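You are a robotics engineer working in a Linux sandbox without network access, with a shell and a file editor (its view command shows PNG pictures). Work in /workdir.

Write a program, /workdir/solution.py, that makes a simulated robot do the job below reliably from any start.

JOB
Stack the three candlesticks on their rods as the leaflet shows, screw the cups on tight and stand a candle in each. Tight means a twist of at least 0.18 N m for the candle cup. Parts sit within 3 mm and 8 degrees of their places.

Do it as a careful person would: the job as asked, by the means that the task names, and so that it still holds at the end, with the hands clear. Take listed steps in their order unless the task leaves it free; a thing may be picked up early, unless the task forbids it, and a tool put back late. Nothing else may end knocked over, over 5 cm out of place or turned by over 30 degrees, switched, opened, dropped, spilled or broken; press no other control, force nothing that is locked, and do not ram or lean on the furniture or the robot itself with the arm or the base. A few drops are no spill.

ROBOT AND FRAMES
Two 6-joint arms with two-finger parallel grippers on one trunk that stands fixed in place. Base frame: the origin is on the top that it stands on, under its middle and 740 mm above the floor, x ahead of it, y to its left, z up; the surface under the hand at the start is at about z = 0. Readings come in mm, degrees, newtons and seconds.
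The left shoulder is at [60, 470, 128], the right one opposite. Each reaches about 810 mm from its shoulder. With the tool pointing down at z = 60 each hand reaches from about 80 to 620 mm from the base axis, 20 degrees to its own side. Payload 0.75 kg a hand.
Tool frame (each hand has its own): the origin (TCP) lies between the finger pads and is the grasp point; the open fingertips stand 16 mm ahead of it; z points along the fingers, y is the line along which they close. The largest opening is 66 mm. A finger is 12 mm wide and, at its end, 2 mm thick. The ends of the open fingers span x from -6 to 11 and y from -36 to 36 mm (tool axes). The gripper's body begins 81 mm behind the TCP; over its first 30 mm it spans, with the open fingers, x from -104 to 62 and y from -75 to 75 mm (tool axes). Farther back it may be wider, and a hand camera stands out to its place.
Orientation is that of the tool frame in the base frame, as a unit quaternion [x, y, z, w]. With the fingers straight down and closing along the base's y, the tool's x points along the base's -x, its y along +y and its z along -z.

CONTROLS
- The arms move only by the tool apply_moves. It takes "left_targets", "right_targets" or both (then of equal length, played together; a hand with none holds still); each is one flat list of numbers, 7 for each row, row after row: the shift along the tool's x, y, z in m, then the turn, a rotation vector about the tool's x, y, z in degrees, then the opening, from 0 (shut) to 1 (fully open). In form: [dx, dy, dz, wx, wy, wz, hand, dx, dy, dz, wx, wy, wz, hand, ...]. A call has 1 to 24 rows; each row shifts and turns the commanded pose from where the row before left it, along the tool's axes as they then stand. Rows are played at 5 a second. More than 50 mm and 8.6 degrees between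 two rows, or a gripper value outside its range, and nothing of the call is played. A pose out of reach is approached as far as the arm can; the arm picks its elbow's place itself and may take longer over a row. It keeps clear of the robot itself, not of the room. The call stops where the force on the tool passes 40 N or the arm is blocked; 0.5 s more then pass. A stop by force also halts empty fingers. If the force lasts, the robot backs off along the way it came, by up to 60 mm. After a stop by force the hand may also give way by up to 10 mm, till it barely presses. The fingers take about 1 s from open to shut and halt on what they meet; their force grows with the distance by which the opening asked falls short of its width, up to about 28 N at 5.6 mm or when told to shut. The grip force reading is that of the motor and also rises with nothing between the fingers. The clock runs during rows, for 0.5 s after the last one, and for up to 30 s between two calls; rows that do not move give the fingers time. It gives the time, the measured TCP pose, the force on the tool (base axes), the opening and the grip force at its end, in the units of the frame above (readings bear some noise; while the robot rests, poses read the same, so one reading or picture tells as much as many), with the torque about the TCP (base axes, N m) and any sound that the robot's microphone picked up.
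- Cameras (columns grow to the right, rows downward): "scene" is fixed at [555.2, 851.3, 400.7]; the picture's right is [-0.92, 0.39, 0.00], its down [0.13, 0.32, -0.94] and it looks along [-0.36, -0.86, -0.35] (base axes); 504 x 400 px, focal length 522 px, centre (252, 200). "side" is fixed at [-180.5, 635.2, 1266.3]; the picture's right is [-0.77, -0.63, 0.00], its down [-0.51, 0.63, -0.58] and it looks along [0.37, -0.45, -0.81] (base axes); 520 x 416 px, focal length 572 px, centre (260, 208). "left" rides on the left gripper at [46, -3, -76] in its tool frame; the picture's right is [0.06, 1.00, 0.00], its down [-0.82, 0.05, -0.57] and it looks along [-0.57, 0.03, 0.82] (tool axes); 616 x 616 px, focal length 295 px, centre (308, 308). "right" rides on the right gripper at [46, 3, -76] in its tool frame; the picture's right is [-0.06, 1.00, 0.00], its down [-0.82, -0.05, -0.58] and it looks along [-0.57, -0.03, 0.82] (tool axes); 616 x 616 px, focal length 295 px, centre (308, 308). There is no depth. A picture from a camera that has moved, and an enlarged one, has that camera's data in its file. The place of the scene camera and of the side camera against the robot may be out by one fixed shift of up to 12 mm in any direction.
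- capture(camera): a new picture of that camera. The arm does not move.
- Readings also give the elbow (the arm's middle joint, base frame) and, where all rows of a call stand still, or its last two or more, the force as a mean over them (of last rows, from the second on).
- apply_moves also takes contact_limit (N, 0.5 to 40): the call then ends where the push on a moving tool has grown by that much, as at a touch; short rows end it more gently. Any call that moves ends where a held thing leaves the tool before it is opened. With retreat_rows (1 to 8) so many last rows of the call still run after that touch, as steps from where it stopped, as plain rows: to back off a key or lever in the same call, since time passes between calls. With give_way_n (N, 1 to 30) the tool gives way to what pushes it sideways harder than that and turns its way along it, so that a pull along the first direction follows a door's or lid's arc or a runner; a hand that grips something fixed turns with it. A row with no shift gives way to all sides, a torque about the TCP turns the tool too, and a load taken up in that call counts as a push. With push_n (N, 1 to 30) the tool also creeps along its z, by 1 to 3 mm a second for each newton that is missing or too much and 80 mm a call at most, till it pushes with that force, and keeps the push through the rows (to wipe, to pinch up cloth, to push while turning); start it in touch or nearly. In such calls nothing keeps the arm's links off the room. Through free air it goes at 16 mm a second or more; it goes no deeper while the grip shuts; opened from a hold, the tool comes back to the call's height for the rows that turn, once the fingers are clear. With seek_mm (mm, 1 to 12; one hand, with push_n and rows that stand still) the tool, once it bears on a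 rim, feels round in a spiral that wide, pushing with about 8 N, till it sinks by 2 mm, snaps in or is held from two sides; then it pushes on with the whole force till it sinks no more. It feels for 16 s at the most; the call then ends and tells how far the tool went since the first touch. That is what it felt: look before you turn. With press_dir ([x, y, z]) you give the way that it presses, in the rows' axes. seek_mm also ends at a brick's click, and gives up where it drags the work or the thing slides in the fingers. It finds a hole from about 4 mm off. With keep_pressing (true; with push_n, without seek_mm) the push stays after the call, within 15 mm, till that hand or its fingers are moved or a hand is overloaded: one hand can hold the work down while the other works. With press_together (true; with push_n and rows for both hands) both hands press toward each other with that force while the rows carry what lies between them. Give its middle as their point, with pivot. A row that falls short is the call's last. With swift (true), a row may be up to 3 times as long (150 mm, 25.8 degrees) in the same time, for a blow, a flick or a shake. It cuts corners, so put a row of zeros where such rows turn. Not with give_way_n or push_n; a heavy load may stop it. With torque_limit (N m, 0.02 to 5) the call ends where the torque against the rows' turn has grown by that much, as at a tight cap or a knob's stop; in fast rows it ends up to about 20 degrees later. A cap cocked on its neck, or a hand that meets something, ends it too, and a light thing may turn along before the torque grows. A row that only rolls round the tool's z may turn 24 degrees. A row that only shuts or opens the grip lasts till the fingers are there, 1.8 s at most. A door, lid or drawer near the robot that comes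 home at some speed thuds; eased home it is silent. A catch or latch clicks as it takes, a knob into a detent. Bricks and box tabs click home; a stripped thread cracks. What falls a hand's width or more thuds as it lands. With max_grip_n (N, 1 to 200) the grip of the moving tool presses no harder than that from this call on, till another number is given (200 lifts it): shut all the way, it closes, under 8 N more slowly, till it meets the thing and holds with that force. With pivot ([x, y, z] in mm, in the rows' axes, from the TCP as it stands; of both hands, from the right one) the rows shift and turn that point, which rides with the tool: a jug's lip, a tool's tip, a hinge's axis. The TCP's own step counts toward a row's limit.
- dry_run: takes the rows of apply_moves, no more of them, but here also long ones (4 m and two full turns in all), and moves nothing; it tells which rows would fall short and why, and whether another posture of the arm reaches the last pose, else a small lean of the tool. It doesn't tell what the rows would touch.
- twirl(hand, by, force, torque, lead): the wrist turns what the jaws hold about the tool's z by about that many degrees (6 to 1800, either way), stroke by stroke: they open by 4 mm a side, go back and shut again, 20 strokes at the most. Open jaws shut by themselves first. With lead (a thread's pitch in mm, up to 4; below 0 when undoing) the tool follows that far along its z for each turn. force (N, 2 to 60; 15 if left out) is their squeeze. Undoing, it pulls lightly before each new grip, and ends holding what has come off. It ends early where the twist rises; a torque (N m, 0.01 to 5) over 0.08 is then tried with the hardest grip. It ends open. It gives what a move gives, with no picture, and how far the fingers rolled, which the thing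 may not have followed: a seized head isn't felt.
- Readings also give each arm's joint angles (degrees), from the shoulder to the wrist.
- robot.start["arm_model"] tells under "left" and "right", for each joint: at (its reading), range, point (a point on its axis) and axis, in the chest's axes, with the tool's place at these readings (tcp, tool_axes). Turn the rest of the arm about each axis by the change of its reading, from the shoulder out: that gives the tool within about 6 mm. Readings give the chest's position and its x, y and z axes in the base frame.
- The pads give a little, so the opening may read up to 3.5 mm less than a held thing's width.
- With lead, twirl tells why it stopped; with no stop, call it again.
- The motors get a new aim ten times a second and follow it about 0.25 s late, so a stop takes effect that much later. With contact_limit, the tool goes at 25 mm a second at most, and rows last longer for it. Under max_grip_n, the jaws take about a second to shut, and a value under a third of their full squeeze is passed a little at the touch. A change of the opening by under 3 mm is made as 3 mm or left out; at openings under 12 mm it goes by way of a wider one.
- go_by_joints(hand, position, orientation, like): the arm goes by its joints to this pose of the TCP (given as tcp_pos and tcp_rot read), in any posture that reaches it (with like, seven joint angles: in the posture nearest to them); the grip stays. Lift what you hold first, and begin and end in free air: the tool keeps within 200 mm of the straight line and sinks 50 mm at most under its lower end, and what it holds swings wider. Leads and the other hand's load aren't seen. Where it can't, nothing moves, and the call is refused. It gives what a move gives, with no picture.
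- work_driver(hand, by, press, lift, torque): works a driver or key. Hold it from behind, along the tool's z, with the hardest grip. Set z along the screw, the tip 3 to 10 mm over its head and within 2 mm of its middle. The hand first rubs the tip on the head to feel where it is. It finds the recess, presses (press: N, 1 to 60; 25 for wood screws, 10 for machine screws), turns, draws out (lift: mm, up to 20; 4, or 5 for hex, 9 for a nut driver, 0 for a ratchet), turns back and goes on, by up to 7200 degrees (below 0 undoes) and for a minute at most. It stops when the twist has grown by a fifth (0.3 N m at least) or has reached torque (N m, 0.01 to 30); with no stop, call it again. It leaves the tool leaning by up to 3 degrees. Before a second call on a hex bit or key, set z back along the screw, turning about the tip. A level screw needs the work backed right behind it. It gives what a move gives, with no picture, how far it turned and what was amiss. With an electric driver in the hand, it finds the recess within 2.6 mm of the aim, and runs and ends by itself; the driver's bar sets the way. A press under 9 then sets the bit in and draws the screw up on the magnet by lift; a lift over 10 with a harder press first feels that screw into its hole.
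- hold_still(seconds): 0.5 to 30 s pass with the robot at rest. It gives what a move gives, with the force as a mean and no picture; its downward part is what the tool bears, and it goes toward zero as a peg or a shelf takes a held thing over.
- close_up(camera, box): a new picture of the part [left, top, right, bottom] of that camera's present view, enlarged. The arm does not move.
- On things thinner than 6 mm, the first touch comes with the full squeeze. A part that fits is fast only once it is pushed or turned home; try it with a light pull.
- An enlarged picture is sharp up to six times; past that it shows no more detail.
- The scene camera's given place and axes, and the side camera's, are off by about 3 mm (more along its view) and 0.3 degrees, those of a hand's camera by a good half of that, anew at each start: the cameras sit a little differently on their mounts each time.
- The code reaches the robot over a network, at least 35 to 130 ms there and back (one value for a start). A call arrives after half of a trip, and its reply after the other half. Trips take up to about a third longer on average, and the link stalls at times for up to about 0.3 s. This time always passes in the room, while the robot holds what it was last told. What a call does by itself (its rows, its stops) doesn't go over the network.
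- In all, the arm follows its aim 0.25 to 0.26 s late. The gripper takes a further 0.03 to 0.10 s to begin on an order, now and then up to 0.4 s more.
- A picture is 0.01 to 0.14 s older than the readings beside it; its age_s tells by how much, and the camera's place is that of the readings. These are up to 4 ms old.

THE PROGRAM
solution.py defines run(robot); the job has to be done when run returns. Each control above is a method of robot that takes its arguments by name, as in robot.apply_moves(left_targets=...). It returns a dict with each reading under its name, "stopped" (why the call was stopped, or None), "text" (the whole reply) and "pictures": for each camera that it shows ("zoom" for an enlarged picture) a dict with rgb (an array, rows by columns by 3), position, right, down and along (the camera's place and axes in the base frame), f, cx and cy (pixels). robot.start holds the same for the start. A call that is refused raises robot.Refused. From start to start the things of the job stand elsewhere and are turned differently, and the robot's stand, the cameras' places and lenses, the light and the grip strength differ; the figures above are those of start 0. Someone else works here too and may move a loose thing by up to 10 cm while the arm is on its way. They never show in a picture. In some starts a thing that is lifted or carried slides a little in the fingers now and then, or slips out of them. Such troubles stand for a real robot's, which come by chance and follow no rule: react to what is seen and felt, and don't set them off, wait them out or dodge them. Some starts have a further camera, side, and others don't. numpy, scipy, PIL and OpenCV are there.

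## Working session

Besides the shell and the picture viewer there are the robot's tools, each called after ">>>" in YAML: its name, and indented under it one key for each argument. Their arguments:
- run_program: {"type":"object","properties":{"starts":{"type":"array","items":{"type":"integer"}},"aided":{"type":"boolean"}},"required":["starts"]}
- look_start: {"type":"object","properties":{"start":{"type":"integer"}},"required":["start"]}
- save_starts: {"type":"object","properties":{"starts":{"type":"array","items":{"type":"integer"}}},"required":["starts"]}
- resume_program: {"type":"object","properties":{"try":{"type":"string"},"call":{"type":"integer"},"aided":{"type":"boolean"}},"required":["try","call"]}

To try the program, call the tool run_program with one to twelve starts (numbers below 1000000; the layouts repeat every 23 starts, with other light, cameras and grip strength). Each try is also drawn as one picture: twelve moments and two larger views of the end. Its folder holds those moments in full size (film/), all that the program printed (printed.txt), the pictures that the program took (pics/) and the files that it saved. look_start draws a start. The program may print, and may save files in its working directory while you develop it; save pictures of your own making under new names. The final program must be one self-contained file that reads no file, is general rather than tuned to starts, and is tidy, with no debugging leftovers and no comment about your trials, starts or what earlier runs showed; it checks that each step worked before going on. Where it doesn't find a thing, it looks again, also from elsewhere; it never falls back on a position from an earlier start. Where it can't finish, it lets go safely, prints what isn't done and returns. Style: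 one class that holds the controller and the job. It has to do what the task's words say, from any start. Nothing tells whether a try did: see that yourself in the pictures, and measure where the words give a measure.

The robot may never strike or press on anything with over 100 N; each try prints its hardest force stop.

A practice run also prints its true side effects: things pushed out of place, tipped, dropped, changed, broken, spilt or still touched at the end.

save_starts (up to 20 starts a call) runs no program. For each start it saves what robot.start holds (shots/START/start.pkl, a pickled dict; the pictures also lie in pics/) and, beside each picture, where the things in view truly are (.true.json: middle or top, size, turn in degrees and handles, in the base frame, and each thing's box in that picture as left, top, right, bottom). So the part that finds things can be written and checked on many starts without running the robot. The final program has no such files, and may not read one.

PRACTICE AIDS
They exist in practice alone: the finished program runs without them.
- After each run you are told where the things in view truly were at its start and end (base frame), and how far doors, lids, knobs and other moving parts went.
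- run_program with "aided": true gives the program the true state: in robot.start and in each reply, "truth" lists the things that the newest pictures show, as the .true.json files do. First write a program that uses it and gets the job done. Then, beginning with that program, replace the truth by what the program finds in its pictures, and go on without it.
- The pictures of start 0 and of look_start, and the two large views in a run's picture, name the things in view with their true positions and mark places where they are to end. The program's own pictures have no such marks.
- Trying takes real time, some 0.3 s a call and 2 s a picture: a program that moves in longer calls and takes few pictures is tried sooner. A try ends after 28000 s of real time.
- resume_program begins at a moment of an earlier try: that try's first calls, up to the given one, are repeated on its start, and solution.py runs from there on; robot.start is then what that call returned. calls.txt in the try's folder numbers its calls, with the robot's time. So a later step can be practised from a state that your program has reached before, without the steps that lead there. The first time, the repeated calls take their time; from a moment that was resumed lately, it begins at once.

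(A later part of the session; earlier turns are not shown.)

View /workdir/tmp/m.png

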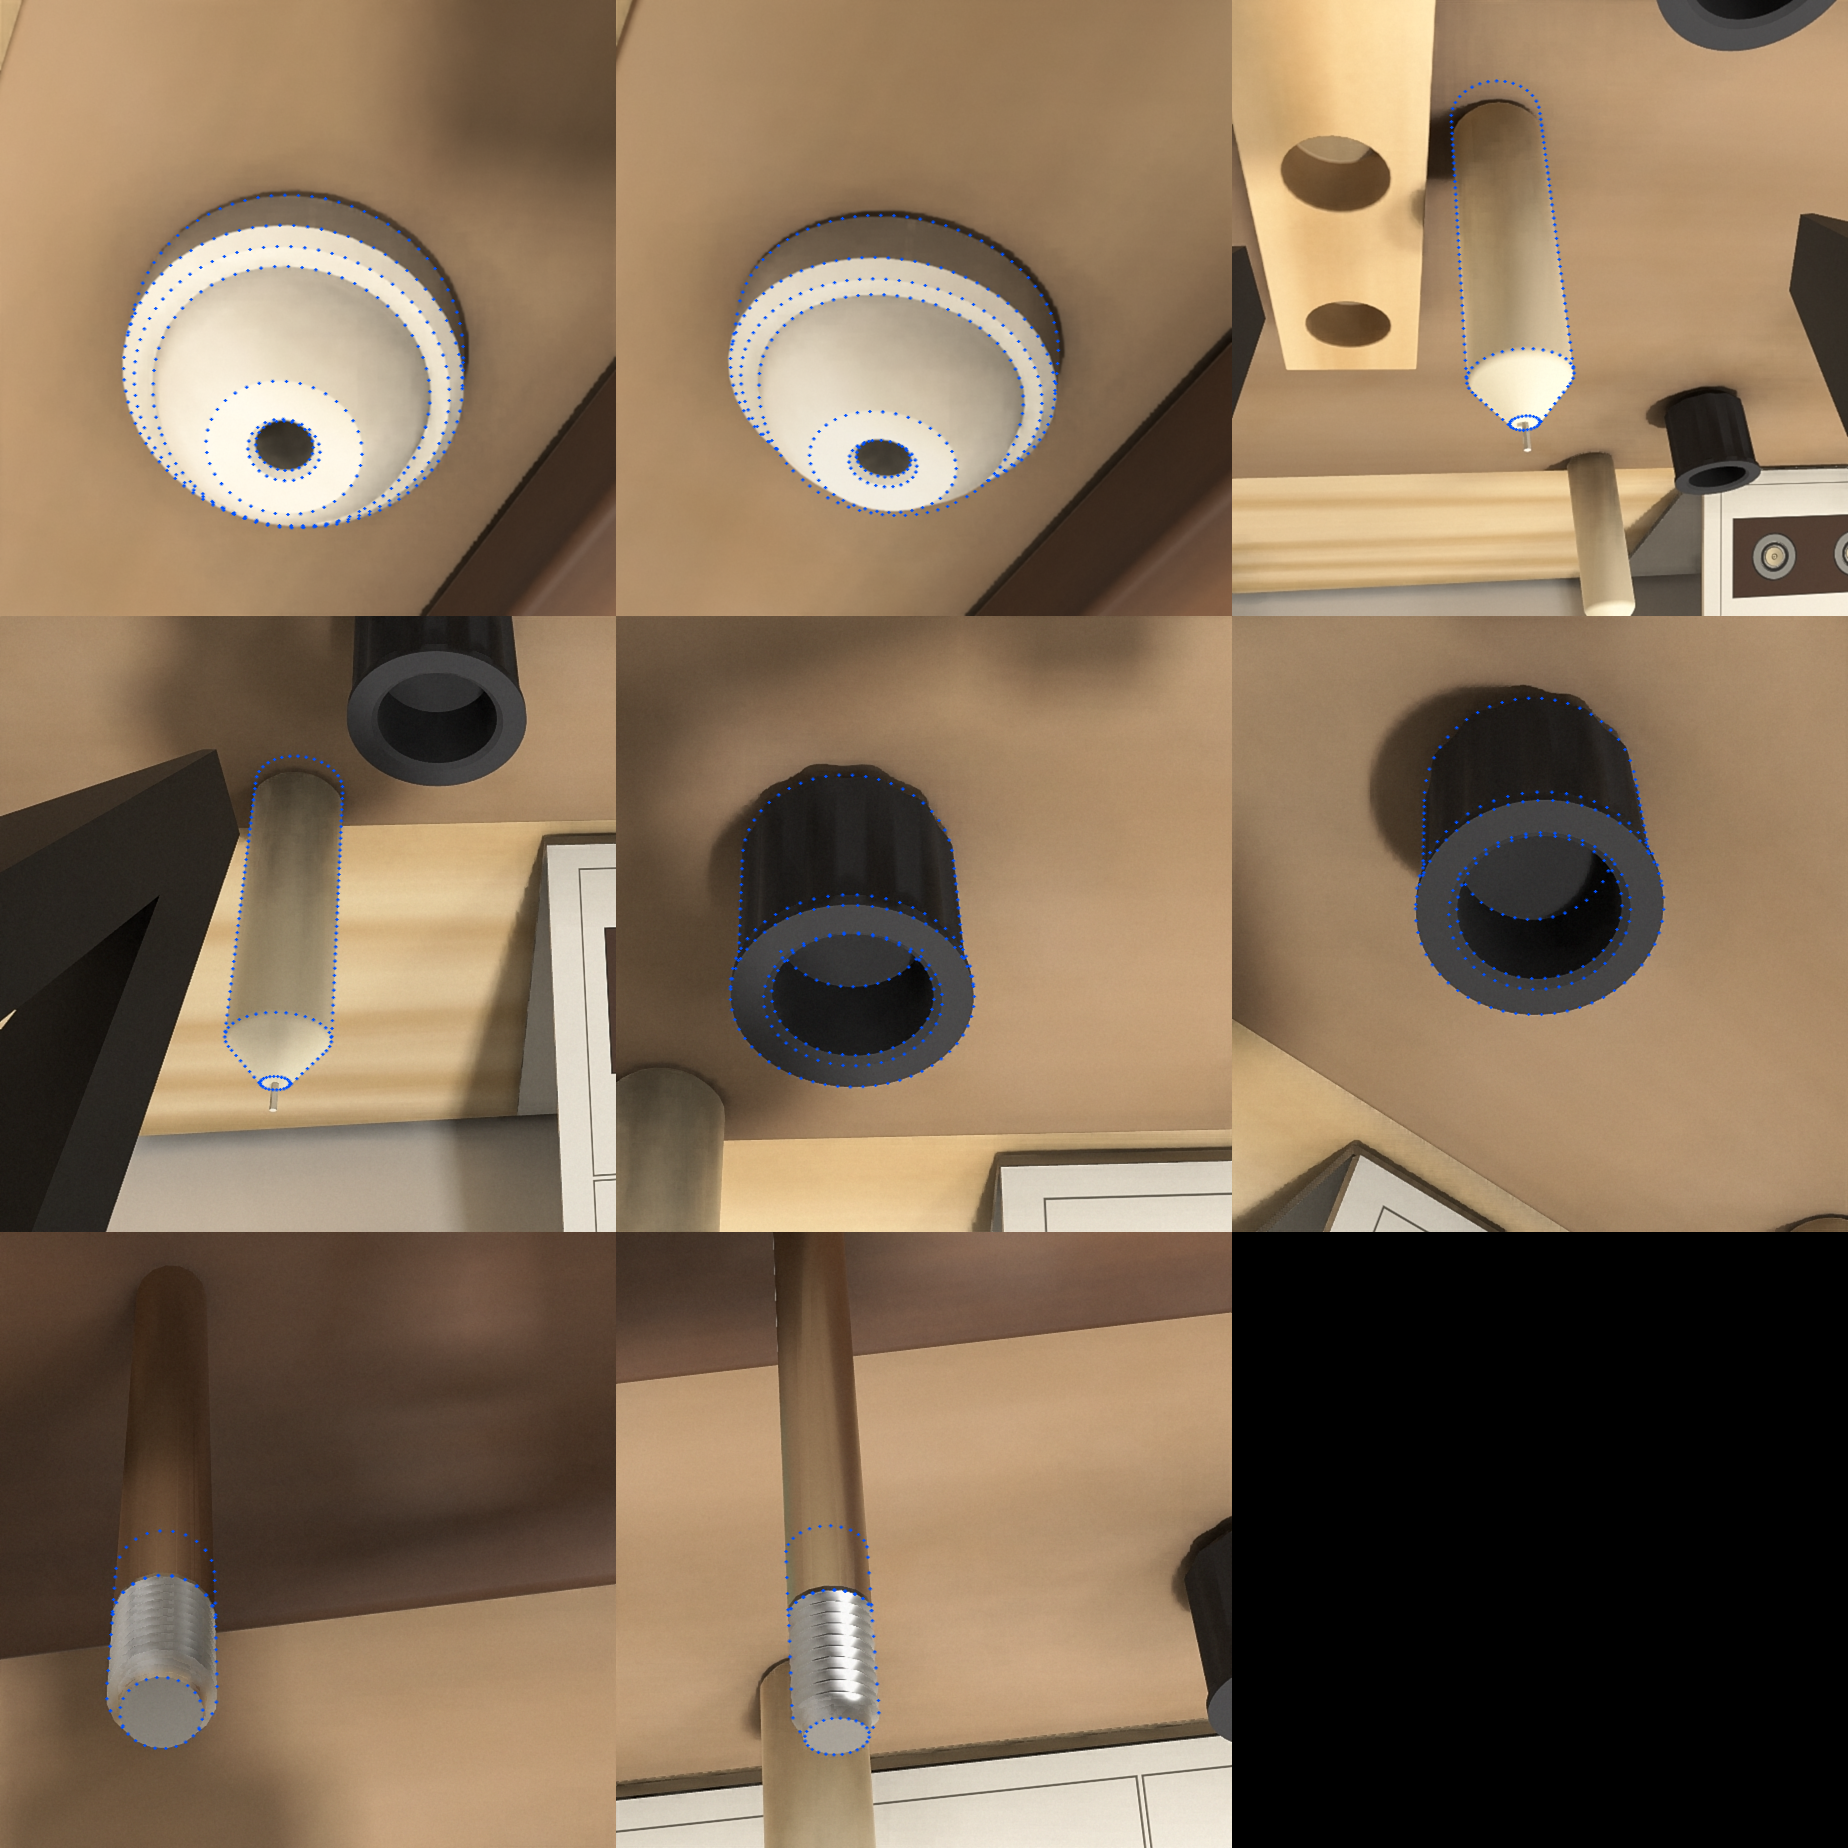

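```bash
cd /workdir; ls; echo ------; cat exp/lib0.py; echo ------; cat exp/fit1.py
```

```text
exp
pics
runs
shots
solution.py
start0
tmp
tools
------
import numpy as np, time, pickle
from scipy.spatial.transform import Rotation as Rot
np.set_printoptions(precision=2,suppress=True,linewidth=200)
SIDE={'left':1,'right':-1}
L1,L2,L3,BEND=305.85,300.0,199.7,np.radians(11.22)
LO=np.radians([-175,-104,2,-175,-105,-175]);HI=np.radians([175,70,178,175,126,175])
def rx(a): c,s=np.cos(a),np.sin(a); return np.array([[1,0,0],[0,c,-s],[0,s,c]])
def ry(a): c,s=np.cos(a),np.sin(a); return np.array([[c,0,s],[0,1,0],[-s,0,c]])
def rz(a): c,s=np.cos(a),np.sin(a); return np.array([[c,-s,0],[s,c,0],[0,0,1]])
def shoulder(h): return np.array([60.,470*SIDE[h],128])
def fk(h,q):
    A=rz(q[0]); e=shoulder(h)+A@ry(q[1]+BEND)@[0,0,L1]
    F=A@ry(q[1]+q[2]-np.pi/2); w=e+F[:,0]*L2
    R=F@rx(q[3])@ry(q[4])@rx(q[5])@ry(np.pi/2)
    return w+R[:,2]*L3,R
def ik(h,p,R):
    w=np.asarray(p)-R[:,2]*L3-shoulder(h); r=np.hypot(w[0],w[1]); d=np.hypot(r,w[2])
    if d>L1+L2-1: return None
    q1=np.arctan2(w[1],w[0])
    up=np.arctan2(r,w[2])-np.arccos((L1*L1+d*d-L2*L2)/(2*L1*d))
    q2=up-BEND; q3=up+np.pi-np.arccos((L1*L1+L2*L2-d*d)/(2*L1*L2))-q2
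    M=(rz(q1)@ry(q2+q3-np.pi/2)).T@R@ry(-np.pi/2)
    q5=np.arccos(np.clip(M[0,0],-1,1)); q4=np.arctan2(M[1,0],-M[2,0]); q6=np.arctan2(M[0,1],M[0,2])
    return np.array([q1,q2,q3,q4,q5,q6])
def joints(h,r):
    a=np.radians(r[h+'_joint angles']); s=-SIDE[h]
    return np.array([s*a[0],a[1],a[3],s*a[4],a[5],s*a[6]])
def reading(h,q):
    s=-SIDE[h]; d=np.degrees(q); return [float(x) for x in (s*d[0],d[1],0,d[2],s*d[3],d[4],s*d[5])]
def pose(h,r): return np.array(r[h+'_tcp_pos']),Rot.from_quat(r[h+'_tcp_rot']).as_matrix()
def down(yaw,tilt=0): return rz(np.radians(yaw))@ry(np.pi-np.radians(tilt))
def ok(q): return q is not None and (q>LO+.02).all() and (q<HI-.02).all()
def project(pic,P):
    q=(np.asarray(P,float)-pic['position'])@np.array([pic['right'],pic['down'],pic['along']]).T
    return q[...,:2]/q[...,2:]*pic['f']+[pic['cx'],pic['cy']]
------
import numpy as np, cv2
from functools import lru_cache
from scipy.ndimage import gaussian_filter1d
from numpy.lib.stride_tricks import sliding_window_view
UP=np.array([0,0,1.])
def unit(v): v=np.asarray(v,float); return v/np.maximum(np.linalg.norm(v,axis=-1,keepdims=True),1e-9)
def cross(a,b): return a[...,[1,2,0]]*b[...,[2,0,1]]-a[...,[2,0,1]]*b[...,[1,2,0]]
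def frame(a,toward=(1,.01,.02)):
    a=unit(a); y=unit(cross(a,np.asarray(toward,float)+1e-6)); return np.array([cross(y,a),y,a]).T
def cam(pic): return np.array([pic['right'],pic['down'],pic['along']])
def proj(pic,P):
    q=(np.asarray(P,float)-pic['position'])@cam(pic).T
    return q[...,:2]/q[...,2:]*pic['f']+[pic['cx'],pic['cy']]
def ray(pic,u):
    u=(np.asarray(u,float)-[pic['cx'],pic['cy']])/pic['f']
    return np.concatenate([u,np.ones_like(u[...,:1])],-1)@cam(pic)
def inside(prof,r,z):
    a,b=prof,np.roll(prof,-1,0)
    z=z[...,None]; cr=(a[:,1]>z)!=(b[:,1]>z)
    x=a[:,0]+(z-a[:,1])*(b[:,0]-a[:,0])/np.where(b[:,1]==a[:,1],1,b[:,1]-a[:,1])
    return (cr&(x>r[...,None])).sum(-1)%2==1
def contour(prof,C,gap=2.):
    n=len(prof); d=np.roll(prof,-1,0)-prof; L=np.linalg.norm(d,axis=1); t=d/L[:,None]; N=np.c_[t[:,1],-t[:,0]]
    rho=max(C[0],1e-3)
    rows=[]
    for i in range(n):
        r,z=prof[i]
        if r<.3: continue
        m=int(max(r*6.28/gap,48/gap)); ph=(np.arange(m)+.5)*2*np.pi/m
        f=[N[k,0]*(rho*np.cos(ph)-r)+N[k,1]*(C[1]-z)>0 for k in (i-1,i)]
        rows+=[(r,z,p,0,0,1,i,0) for p in ph[(f[0]|f[1]) if t[i-1]@t[i]<.93 else (f[0]!=f[1])]]
        if N[i,0]<.05: continue
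        m=max(1,int(round(L[i]/gap)))
        for s in (np.arange(m)+.5)/m:
            r,z=prof[i]+s*d[i]; c=(r-N[i,1]*(C[1]-z)/N[i,0])/rho
            if abs(c)<.95: rows+=[(r,z,g*np.arccos(c),*t[i],0,i,s) for g in (1,-1)]
    r,z,ph,tr,tz,tp,i,s=np.array(rows).T; c,sn=np.cos(ph),np.sin(ph)
    P=np.c_[r*c,r*sn,z];T=np.c_[tr*c-tp*sn,tr*sn+tp*c,tz]
    Q=P[:,None]+unit([rho,0,C[1]]-P)[:,None]*np.geomspace(1.,80,20)[:,None]
    ok=inside(prof,np.hypot(Q[...,0],Q[...,1]),Q[...,2]).sum(1)<=1
    return P[ok],T[ok],i[ok].astype(int),s[ok]
@lru_cache(None)
def cached(kind,polar,dist,gap):
    p=np.radians(polar*2.);d=1.15**dist
    return contour(PROF[kind],(d*np.sin(p),d*np.cos(p)),gap)[:2]
def outline(pic,kind,c,a,gap=2.):
    v=pic['position']-c; d=np.linalg.norm(v); F=frame(a,v)
    P,T=cached(kind,round(np.degrees(np.arccos(np.clip(v@F[:,2]/d,-1,1)))/2),round(np.log(d)/np.log(1.15)),gap)
    P,T=P@F.T,T@F.T; u=proj(pic,c+P)
    return P,u,unit(proj(pic,c+P+T*.1)-u)[:,::-1]*[1,-1]
def shrink(pic,k):
    if k>=1: return pic
    w=round(pic['rgb'].shape[1]*k);k=w/pic['rgb'].shape[1]
    return dict(pic,rgb=cv2.resize(pic['rgb'],None,fx=k,fy=k,interpolation=cv2.INTER_AREA),f=pic['f']*k,cx=pic['cx']*k,cy=pic['cy']*k)
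def edges(pic,s=.8,floor=.012):
    L=cv2.GaussianBlur(np.log(pic['rgb'].astype(np.float32)+25),(0,0),s)
    gx,gy=cv2.Scharr(L,-1,1,0)/32,cv2.Scharr(L,-1,0,1)/32
    C,S=(gx*gx-gy*gy).mean(2),(2*gx*gy).mean(2); m=np.hypot(C,S)+1e-12; g=np.sqrt(m)
    base=cv2.blur(g,(7,7))
    g=np.maximum(g-.8*base,0); w=g/(g+max(floor,2*np.median(base))*.5+.5*base)/m
    return C*w,S*w
def sweep(E,u,n,reach):
    R=reach;out=0
    i=np.floor(u).astype(int)-R+PAD; ok=(i>=0).all(1)&(i[:,0]<E[0].shape[1]-2*R)&(i[:,1]<E[0].shape[0]-2*R); i=i[ok]
    for M,w in zip(E,(n[:,0]**2-n[:,1]**2,2*n[:,0]*n[:,1])):
        out=out+np.tensordot(w[ok].astype(np.float32),sliding_window_view(M,(2*R+1,2*R+1))[i[:,1],i[:,0]],1)
    return out/len(u)
PAD=60
def cone(a,top,step):
    n=int(4*np.pi/np.radians(step)**2); z=1-(2*np.arange(n)+1)/n; z=z[z>np.cos(np.radians(top))]; ph=np.arange(len(z))*2.39996
    return np.vstack([unit(a),np.c_[np.sqrt(1-z*z)*np.cos(ph),np.sqrt(1-z*z)*np.sin(ph),z]@frame(a).T])
def search(pic,kind,c,axes,reach,scales=(.94,1,1.06),keep=4,grain=.7):
    c=np.asarray(c,float);depth=(c-pic['position'])@pic['along']
    sm=shrink(pic,depth/pic['f']/grain); E=[np.pad(cv2.GaussianBlur(M,(0,0),1),PAD) for M in edges(sm)]
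    R=int(reach*sm['f']/depth)+1; found=[]
    for k in scales:
        ck=pic['position']+(c-pic['position'])*k
        for a in axes:
            P,u,n=outline(sm,kind,ck,a,4.)
            S=sweep(E,u,n,R); j=np.unravel_index(S.argmax(),S.shape)
            found.append((S[j],pic['position']+ray(sm,proj(sm,ck)+[j[1]-R,j[0]-R])*depth*k,a))
    found.sort(key=lambda f:-f[0])
    return found[:keep]
def refine(pic,E,kind,c,a,steps=(1.2,.8,.4),rng=np.random.default_rng(0)):
    c=np.array(c,float);a=unit(a);H=30;size=np.linalg.norm(PROF[kind],axis=1).max()
    for mm in steps:
        P,u,n=outline(pic,kind,c,a)
        v=c-pic['position'];px=pic['f']/(v@pic['along']); step=max(.35,mm*px/10)
        xy=(u[:,None]+n[:,None]*(np.arange(-H,H+1)*step)[:,None]-.5).astype(np.float32)
        g=sum(cv2.remap(M,xy[...,0],xy[...,1],cv2.INTER_LINEAR)*w[:,None] for M,w in zip(E,(n[:,0]**2-n[:,1]**2,2*n[:,0]*n[:,1])))
        V=frame(v);F=frame(a);B=np.array([V[:,0],V[:,1],v/size])
        J=np.array([((proj(pic,c+P+b*.01)-u)*n).sum(1) for b in (*B,cross(F[:,0],P)/size,cross(F[:,1],P)/size)]).T*100/step
        w,U=np.linalg.eigh(J.T@J/len(J)); W=(U/np.sqrt(w+w.max()*.03)).T
        rows=np.arange(len(u));x=np.zeros(5)
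        def score(X,G): 
            s=np.clip(X@J.T+H,0,2*H-1e-3);i=s.astype(int);f=s-i
            return (G[rows,i]*(1-f)+G[rows,i+1]*f).mean(-1)
        for sp in np.geomspace(mm*px/step*.35,.15,9):
            G=gaussian_filter1d(g,max(sp*1.2,.7),axis=1)
            X=x+rng.normal(size=(120,5))@W*sp;s=score(X,G);x=X[np.argsort(-s)[:10]].mean(0)
        c=c+x[:3]@B;a=unit(a+cross(F[:,:2]@x[3:]/size,a))
    return score(x,g),c,a
def locate(pic,kind,c,axes,reach,**k):
    depth=(np.asarray(c)-pic['position'])@pic['along']
    E=edges(shrink(pic,depth/pic['f']/.15),1.)
    sm=shrink(pic,depth/pic['f']/.15)
    return max((refine(sm,E,kind,c,a) for s,c,a in search(pic,kind,c,axes,reach,**k)),key=lambda f:f[0])
def draw(pic,kind,c,a,im=None):
    im=pic['rgb'].copy() if im is None else im
    for u in outline(pic,kind,c,a)[1]: cv2.circle(im,tuple(int(round((x-.5)*16)) for x in u),16,(0,80,255),-1,cv2.LINE_AA,4)
    return im
def ball(R,h,flat,hole=4.5,ch=1):
    t=np.linspace(-1,1,13)*np.arccos(flat/R)
    return np.array([(hole,-h+ch),(hole+ch,-h)]+list(zip(R*np.cos(t),h*np.sin(t)/np.sin(t[-1])))+[(hole+ch,h),(hole,h-ch)])
def bored(pts,hole=4.5,ch=1):
    h=pts[-1][1]/2
    return np.array([(hole,ch),(hole+ch,0)]+pts+[(hole+ch,2*h),(hole,2*h-ch)])-[0,h]
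t=np.linspace(0,1,7)
PROF=dict(
 plate=bored([(26,0),(27,1),(27,9),(26,10)]),
 disc=bored([(20.5,0),(22,1.5),(22,10.5),(20.5,12)]),
 small=ball(14,10.5,9.3),bead=ball(19,16,10),
 spool=bored([(19,0),(20,1),(20,9),(11,9),(11,25),(20,25),(20,33),(19,34)]),
 foot=bored([(27,0),(27,8),(25,10)]+[(22.5*np.cos(a),10+14/np.sin(1.0)*np.sin(a)) for a in t]),
 candle=np.array([(0,0),(11,0),(11,74),(3,86),(0,86)])-[0,43.],
)
```

```bash
cd /workdir; ls tmp tools exp runs; cat tools/truth.py; cat tmp/t3.py; cat tmp/t5.py
```

```text
exp:
fit0.py
fit1.py
lib0.py

runs:
002_start1
004_start1
005_start0
006_start0
007_start23
007_start24
007_start25
007_start26
007_start27
007_start28
008_start29
008_start31
008_start36
008_start37
008_start38
008_start43
009_start23
009_start46

tmp:
m.png
m2.png
obs.pkl
res.pkl
t1.py
t2.py
t3.py
t4.py
t5.py

tools:
montage.py
pnp0.py
truth.py
import json,glob,sys,os
for s in sys.argv[1:]:
    things={}
    for f in glob.glob(f'shots/{s}/pics/*.true.json'):
        for t in json.load(open(f))['things']:
            things[(t['name'],tuple(t['centre']))]=t
    print('start',s,len(things), [os.path.basename(f) for f in glob.glob(f'shots/{s}/pics/*.png')])
    for k in sorted(things):
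        t=things[k]; print('  ',t['name'],t['centre'],t['size'],t['yaw'],t['tilt'],t['foot_top_z'],{a:b for a,b in t.items() if a not in('name','centre','size','yaw','tilt','foot_top_z','box')})
import sys,pickle; sys.path.insert(0,'exp')
from lib0 import *
from scipy.optimize import least_squares
res=pickle.load(open('tmp/obs.pkl','rb'))
def campose(pic): return pic['position'],np.array([pic['right'],pic['down'],pic['along']]).T
def build(log,out,h):
    V={}
    for k,(hh,cmd,r,pic) in enumerate(log):
        if hh!=h: continue
        p,R=pose(h,r); q=ik(h,p,R); c,C=campose(pic)
        V[k]=(q,R.T@(c-p),R.T@C,q-ik(h,*cmd))
    return V,[o for o in out if o[0] in V and o[3]>.27]
def resid(x,h,V,O,mode):
    P={}
    for k,(q,t,M,e) in V.items():
        dq=np.radians(x[:6]).copy()
        if 'sag' in mode:
            p,R=fk(h,q); r=np.hypot(*(p-shoulder(h))[:2])/400; 
            dq[1]+=np.radians(x[12])*(r-1); dq[2]+=np.radians(x[13])*(np.sin(q[1]+q[2])-1)
        if 'gain' in mode: dq+=np.radians(x[14:20])*(q-[0,0,1.5,0,1.5,0])
        if 'play' in mode: dq+=np.radians(x[20:26])*np.sign(e)
        p,R=fk(h,q+dq); dR=Rot.from_rotvec(np.radians(x[6:9])).as_matrix()
        P[k]=(p+R@(t+x[9:12]),R@dR@M)
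    out=[]
    for k,kind,c,s,u,c2,a in O:
        v=(c-P[k][0])@P[k][1]; out+=list(v[:2]/v[2]*295.4+308-u)
    return np.array(out)
if __name__=='__main__':
  for f,log,out in res:
    for h in SIDE:
        V,O=build(log,out,h); line=f[-14:-8]+' '+h[0]+' n=%d'%len(O)
        for mode in ('q','cam','cam sag','cam gain','cam play'):
            sig=np.r_[[3]*6,[3 if 'cam' in mode else .2]*3,[3 if 'cam' in mode else 1]*3,[2]*2,[2]*6,[1]*6]
            o=least_squares(lambda x:np.r_[resid(x,h,V,O,mode),x/sig*.5],np.zeros(26),loss='cauchy',f_scale=1.5)
            line+=' | %.2f'%np.median(abs(o.fun[:-26]))
            if mode=='cam': xs=o.x[:12]
        print(line,xs.round(1))
import sys,pickle,time,glob; sys.path.insert(0,'exp'); sys.path.insert(0,'tmp')
import fit1
from fit1 import *
from lib0 import *
from scipy.optimize import least_squares
import t3
# calibration of layout 0
f,log,out=t3.res[0]; X={}
for h in SIDE:
    V,O=t3.build(log,out,h); sig=np.r_[[3]*6,[.2]*3,[3]*3,[2]*2,[2]*6,[1]*6]
    X[h]=least_squares(lambda x:np.r_[t3.resid(x,h,V,O,'gain'),x/sig*.5],np.zeros(26),loss='cauchy',f_scale=1.5).x
def fix(h,z,r):
    x=X[h];p,R=pose(h,r);q=ik(h,p,R);t=R.T@(z['position']-p);M=R.T@cam(z).T
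    p,R=fk(h,q+np.radians(x[:6]+x[14:20]*(q-[0,0,1.5,0,1.5,0])));M=R@M
    return dict(z,position=p+R@(t+x[9:12]),right=M[:,0],down=M[:,1],along=M[:,2])
D={}
for tag,h,P,w,z in pickle.load(open('runs/006_start0/log.pkl','rb'))[:-2]: D.setdefault(tag,[]).append([z,P])
for f in sorted(glob.glob('runs/009*/log.pkl')):
    for k,(tag,h,P,cmd,r,z) in enumerate(pickle.load(open(f,'rb'))):
        z['rgb']=cv2.imdecode(z['rgb'],1)
        if tag in('cup','rod') or (tag=='candle' and k in(20,24)) or (tag=='spool' and k in (0,10)): D.setdefault(tag,[]).append([fix(h,z,r),P])
t=np.linspace(0,1,7)
M=dict(
 plate=(dict(c=1,cz=1,hole=4.5,ch=1),lambda c,cz,hole,ch:bored([(27-c,0),(27,cz),(27,10-cz),(27-c,10)],hole,ch)),
 disc=(dict(c=1.5,cz=1.5,hole=4.5,ch=1),lambda c,cz,hole,ch:bored([(22-c,0),(22,cz),(22,12-cz),(22-c,12)],hole,ch)),
 small=(dict(h=10.5,flat=9.3,hole=4.5,ch=1),lambda h,flat,hole,ch:ball(14,h,flat,hole,ch)),
 bead=(dict(h=16,flat=10,hole=4.5,ch=1),lambda h,flat,hole,ch:ball(19,h,flat,hole,ch)),
 spool=(dict(c=1,cz=1,f=9,w=11,hole=4.5,ch=1),lambda c,cz,f,w,hole,ch:bored([(20,0),(20,f),(w,f),(w,34-f),(20,34-f),(20,34-cz),(20-c,34)],hole,ch)),
 foot=(dict(h1=8,r2=25,h2=10,r3=22.5,r4=12,hole=4.5,ch=1),lambda h1,r2,h2,r3,r4,hole,ch:bored([(27,0),(27,h1),(r2,h2)]+[(r3*np.cos(a*np.arccos(r4/r3)),h2+(24-h2)*np.sin(a*np.arccos(r4/r3))/np.sin(np.arccos(r4/r3))) for a in t],hole,ch)),
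 candle=(dict(s=76,r=3,H=86),lambda s,r,H:np.array([(0,0),(11,0),(11,s),(r,H),(0,H)])-[0,43.]),
 cup=(dict(b=16,f=2,ri=11.5,ch=1,d=16,H=34),lambda b,f,ri,ch,d,H:np.array([(0,-H),(b,-H),(b,-f),(18,-f),(18,0),(ri+ch,0),(ri,-ch),(ri,-d),(0,-d)])+[0,17.]),
 rod=(dict(rs=3.75,L=14,tp=2.5,rf=2.8),lambda rs,L,tp,rf:np.array([(0,-22),(rs,-22),(rs,-L),(4,-L),(4,-tp),(rf,0),(0,0)])+[0,5.]),
)
def score(kind,prof,items):
    tot=0
    for z,E,c,a in items:
        v=z['position']-c;F=frame(a,v);v=v@F;P,T=contour(prof,(v[0],v[2]),1.)[:2];P,T=P@F.T,T@F.T;u=proj(z,c+P);n=unit(proj(z,c+P+T*.1)-u)[:,::-1]*[1,-1]
        xy=(u[:,None]-.5).astype(np.float32)
        tot+=sum(cv2.remap(m,xy[...,0],xy[...,1],cv2.INTER_LINEAR)[:,0]*w for m,w in zip(E,(n[:,0]**2-n[:,1]**2,2*n[:,0]*n[:,1]))).mean()
    return tot/len(items)
ims=[]
for kind in sys.argv[1:]:
    par,fn=M[kind]; items=[]
    for it in range(5):
        PROF[kind]=fn(**par);cached.cache_clear()
        if it<2:
            items=[]
            for z,P in D[kind]:
                s,c,a=locate(z,kind,P,cone(UP,8,4),28 if kind!='rod' else 8,grain=.7 if kind!='rod' else .25);items.append([z,edges(z,1.5),c,a])
        for i in items: i[2:]=refine(i[0],i[1],kind,i[2],i[3],steps=(.5,.3))[1:]
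        for k in par:
            c=[par[k]+d for d in np.linspace(-1,1,11)*(2 if it<2 and k in 'f d H L s w' else .7 if it<3 else .25)]
            c=[v for v in c if v>.05]
            par[k]=max(c,key=lambda v:score(kind,fn(**dict(par,**{k:v})),items))
    PROF[kind]=fn(**par);cached.cache_clear()
    print(kind,{k:round(float(v),2) for k,v in par.items()},round(score(kind,PROF[kind],items),3))
    if kind in('cup','rod','spool','candle'):
        for i in items: print('   ',i[2].round(1),np.degrees(i[3][:2]).round(1))
    ims+=[draw(i[0],kind,i[2],i[3]) for i in items[1:3]]
ims+=[0*ims[0]]*5
cv2.imwrite('tmp/m.png',np.vstack([np.hstack(ims[i:i+3]) for i in range(0,len(ims)-5,3)])[:,:,::-1])
```

View /workdir/start0/pics/000_side.png

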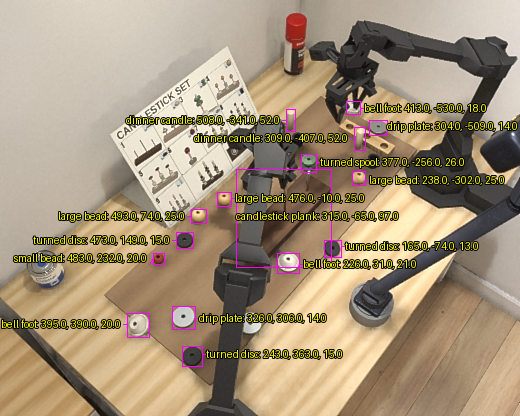

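```bash
cd /workdir; export OMP_NUM_THREADS=1; cat tmp/t2.py; cat tools/montage.py; ls runs/007_start23/pics | head -30; python - <<'E'
import pickle,cv2,numpy as np,sys
sys.path.insert(0,'exp')
from lib0 import *
tr,log=pickle.load(open('runs/007_start23/log.pkl','rb'))
ims=[]
for h,cmd,r,pic in log:
    print(h,cmd[0],np.degrees(np.arctan2(cmd[1][1,0],cmd[1][0,0])).round(), cmd[1][:,2].round(2), pic['position'].round(), np.round(pic['along'],2))
    ims.append(cv2.resize(cv2.imdecode(pic['rgb'],1),(308,308),interpolation=cv2.INTER_AREA))
ims+=[0*ims[0]]*2
cv2.imwrite('tmp/m.png',np.vstack([np.hstack(ims[i:i+6]) for i in range(0,24,6)])[:,:,::-1])
E
```

```text
import sys,pickle,time,glob; sys.path.insert(0,'exp')
from fit1 import *
from lib0 import *
from multiprocessing import Pool
KIND={'bell foot':'foot','large bead':'bead','turned disc':'disc','drip plate':'plate','small bead':'small','turned spool':'spool'}
def job(f):
    cv2.setNumThreads(1)
    T,log=pickle.load(open(f,'rb')); out=[]
    for k,(h,cmd,r,pic) in enumerate(log):
        pic['rgb']=cv2.imdecode(pic['rgb'],1); E=edges(pic); Ec=[np.pad(cv2.GaussianBlur(M,(0,0),1),PAD) for M in E]
        for t in T:
            if t['name'] not in KIND or t['tilt']>3: continue
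            kind=KIND[t['name']]; c=np.array(t['centre']); depth=(c-pic['position'])@pic['along']
            if depth<50 or depth>520: continue
            u=proj(pic,c)
            if not(20<u[0]<596 and 20<u[1]<400) or (u[1]>230 and not 220<u[0]<390): continue
            best=(0,)
            for sc in (.92,1,1.08):
                ck=pic['position']+(c-pic['position'])*sc
                for a in cone(UP,7,6):
                    P,uu,n=outline(pic,kind,ck,a,3.);S=sweep(Ec,uu,n,48);j=np.unravel_index(S.argmax(),S.shape)
                    if S[j]>best[0]: best=(S[j],pic['position']+ray(pic,u+[j[1]-48,j[0]-48])*depth*sc,a)
            s,c2,a=refine(pic,E,kind,best[1],best[2],steps=(1.5,1))
            out.append((k,kind,c,s,proj(pic,c2),c2,a))
        del pic['rgb']
    return f,log,out
if __name__=='__main__':
    res=Pool(2).map(job,sorted(glob.glob('runs/00[78]*/log.pkl')))
    pickle.dump(res,open('tmp/obs.pkl','wb'))
    print([len(r[2]) for r in res]); print(np.histogram([o[3] for r in res for o in r[2]],bins=np.arange(0,.8,.05)))
import sys
from PIL import Image, ImageDraw
out=sys.argv[1]; cols=int(sys.argv[2]); w=int(sys.argv[3]); files=sys.argv[4:]
ims=[Image.open(f).convert('RGB') for f in files]
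ims=[i.resize((w,int(i.height*w/i.width)),Image.LANCZOS) for i in ims]
h=max(i.height for i in ims)
rows=(len(ims)+cols-1)//cols
M=Image.new('RGB',(cols*w,rows*h))
for k,(i,f) in enumerate(zip(ims,files)):
    ImageDraw.Draw(i).text((3,3),f[-34:],fill=(255,0,255))
    M.paste(i,((k%cols)*w,(k//cols)*h))
M.save(out)
000_left.json
000_left.png
000_right.json
000_right.png
000_scene.json
000_scene.png
000_side.json
000_side.png
008_left.json
008_left.png
012_left.json
012_left.png
015_left.json
015_left.png
018_left.json
018_left.png
022_left.json
022_left.png
025_left.json
025_left.png
029_left.json
029_left.png
032_left.json
032_left.png
036_left.json
036_left.png
039_left.json
039_left.png
043_left.json
043_left.png
left [180. 270. 300.] 180.0 [ 0.  0. -1.] [133. 269. 373.] [ 0.57  0.04 -0.82]
left [290. 250. 300.] 180.0 [ 0.14  0.   -0.99] [231. 248. 366.] [ 0.67  0.04 -0.74]
left [400. 230. 300.] 180.0 [ 0.24  0.   -0.97] [334. 227. 359.] [ 0.74  0.04 -0.67]
left [400. 400. 280.] -170.0 [ 0.17  0.03 -0.98] [348. 385. 337.] [ 0.66  0.16 -0.73]
left [260. 420. 260.] 170.0 [ 0. -0. -1.] [218. 424. 333.] [ 0.56 -0.06 -0.83]
left [300. 300. 270.] 90.0 [ 0.   -0.09 -1.  ] [295. 355. 339.] [ 0.03 -0.63 -0.77]
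left [300. 120. 270.] 110.0 [ 0.09 -0.24 -0.97] [275. 182. 328.] [ 0.29 -0.7  -0.66]
left [250. 100. 270.] 170.0 [ 0. -0. -1.] [204. 106. 342.] [ 0.56 -0.06 -0.82]
left [380. 120. 270.] 150.0 [ 0.15 -0.09 -0.98] [326. 146. 332.] [ 0.62 -0.32 -0.72]
left [360. 200. 260.] -80.0 [-0.02  0.09 -1.  ] [375. 142. 314.] [-0.16  0.65 -0.75]
left [330. 220. 270.] 30.0 [-0. -0. -1.] [372. 241. 332.] [-0.5  -0.3  -0.81]
right [ 180. -270.  300.] 180.0 [ 0.  0. -1.] [ 134. -269.  374.] [ 0.57 -0.04 -0.82]
right [ 290. -250.  300.] 180.0 [ 0.14  0.   -0.99] [ 232. -248.  367.] [ 0.67 -0.04 -0.74]
right [ 400. -230.  300.] 180.0 [ 0.24  0.   -0.97] [ 334. -226.  359.] [ 0.74 -0.04 -0.67]
right [ 400. -400.  280.] 170.0 [ 0.17 -0.03 -0.98] [ 348. -384.  338.] [ 0.67 -0.17 -0.73]
right [ 260. -420.  260.] -170.0 [ 0.  0. -1.] [ 219. -424.  333.] [ 0.56  0.06 -0.83]
right [ 300. -300.  270.] -90.0 [ 0.    0.09 -1.  ] [ 296. -355.  339.] [ 0.03  0.63 -0.77]
right [ 300. -120.  270.] -110.0 [ 0.09  0.24 -0.97] [ 276. -181.  328.] [ 0.28  0.7  -0.66]
right [ 250. -100.  270.] -170.0 [ 0.  0. -1.] [ 205. -105.  343.] [ 0.56  0.06 -0.82]
right [ 380. -120.  270.] -150.0 [ 0.15  0.09 -0.98] [ 327. -146.  332.] [ 0.62  0.32 -0.72]
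right [ 360. -200.  260.] 80.0 [-0.02 -0.09 -1.  ] [ 377. -142.  315.] [-0.16 -0.65 -0.75]
right [ 330. -220.  270.] -30.0 [-0.  0. -1.] [ 374. -241.  334.] [-0.5   0.3  -0.81]
```

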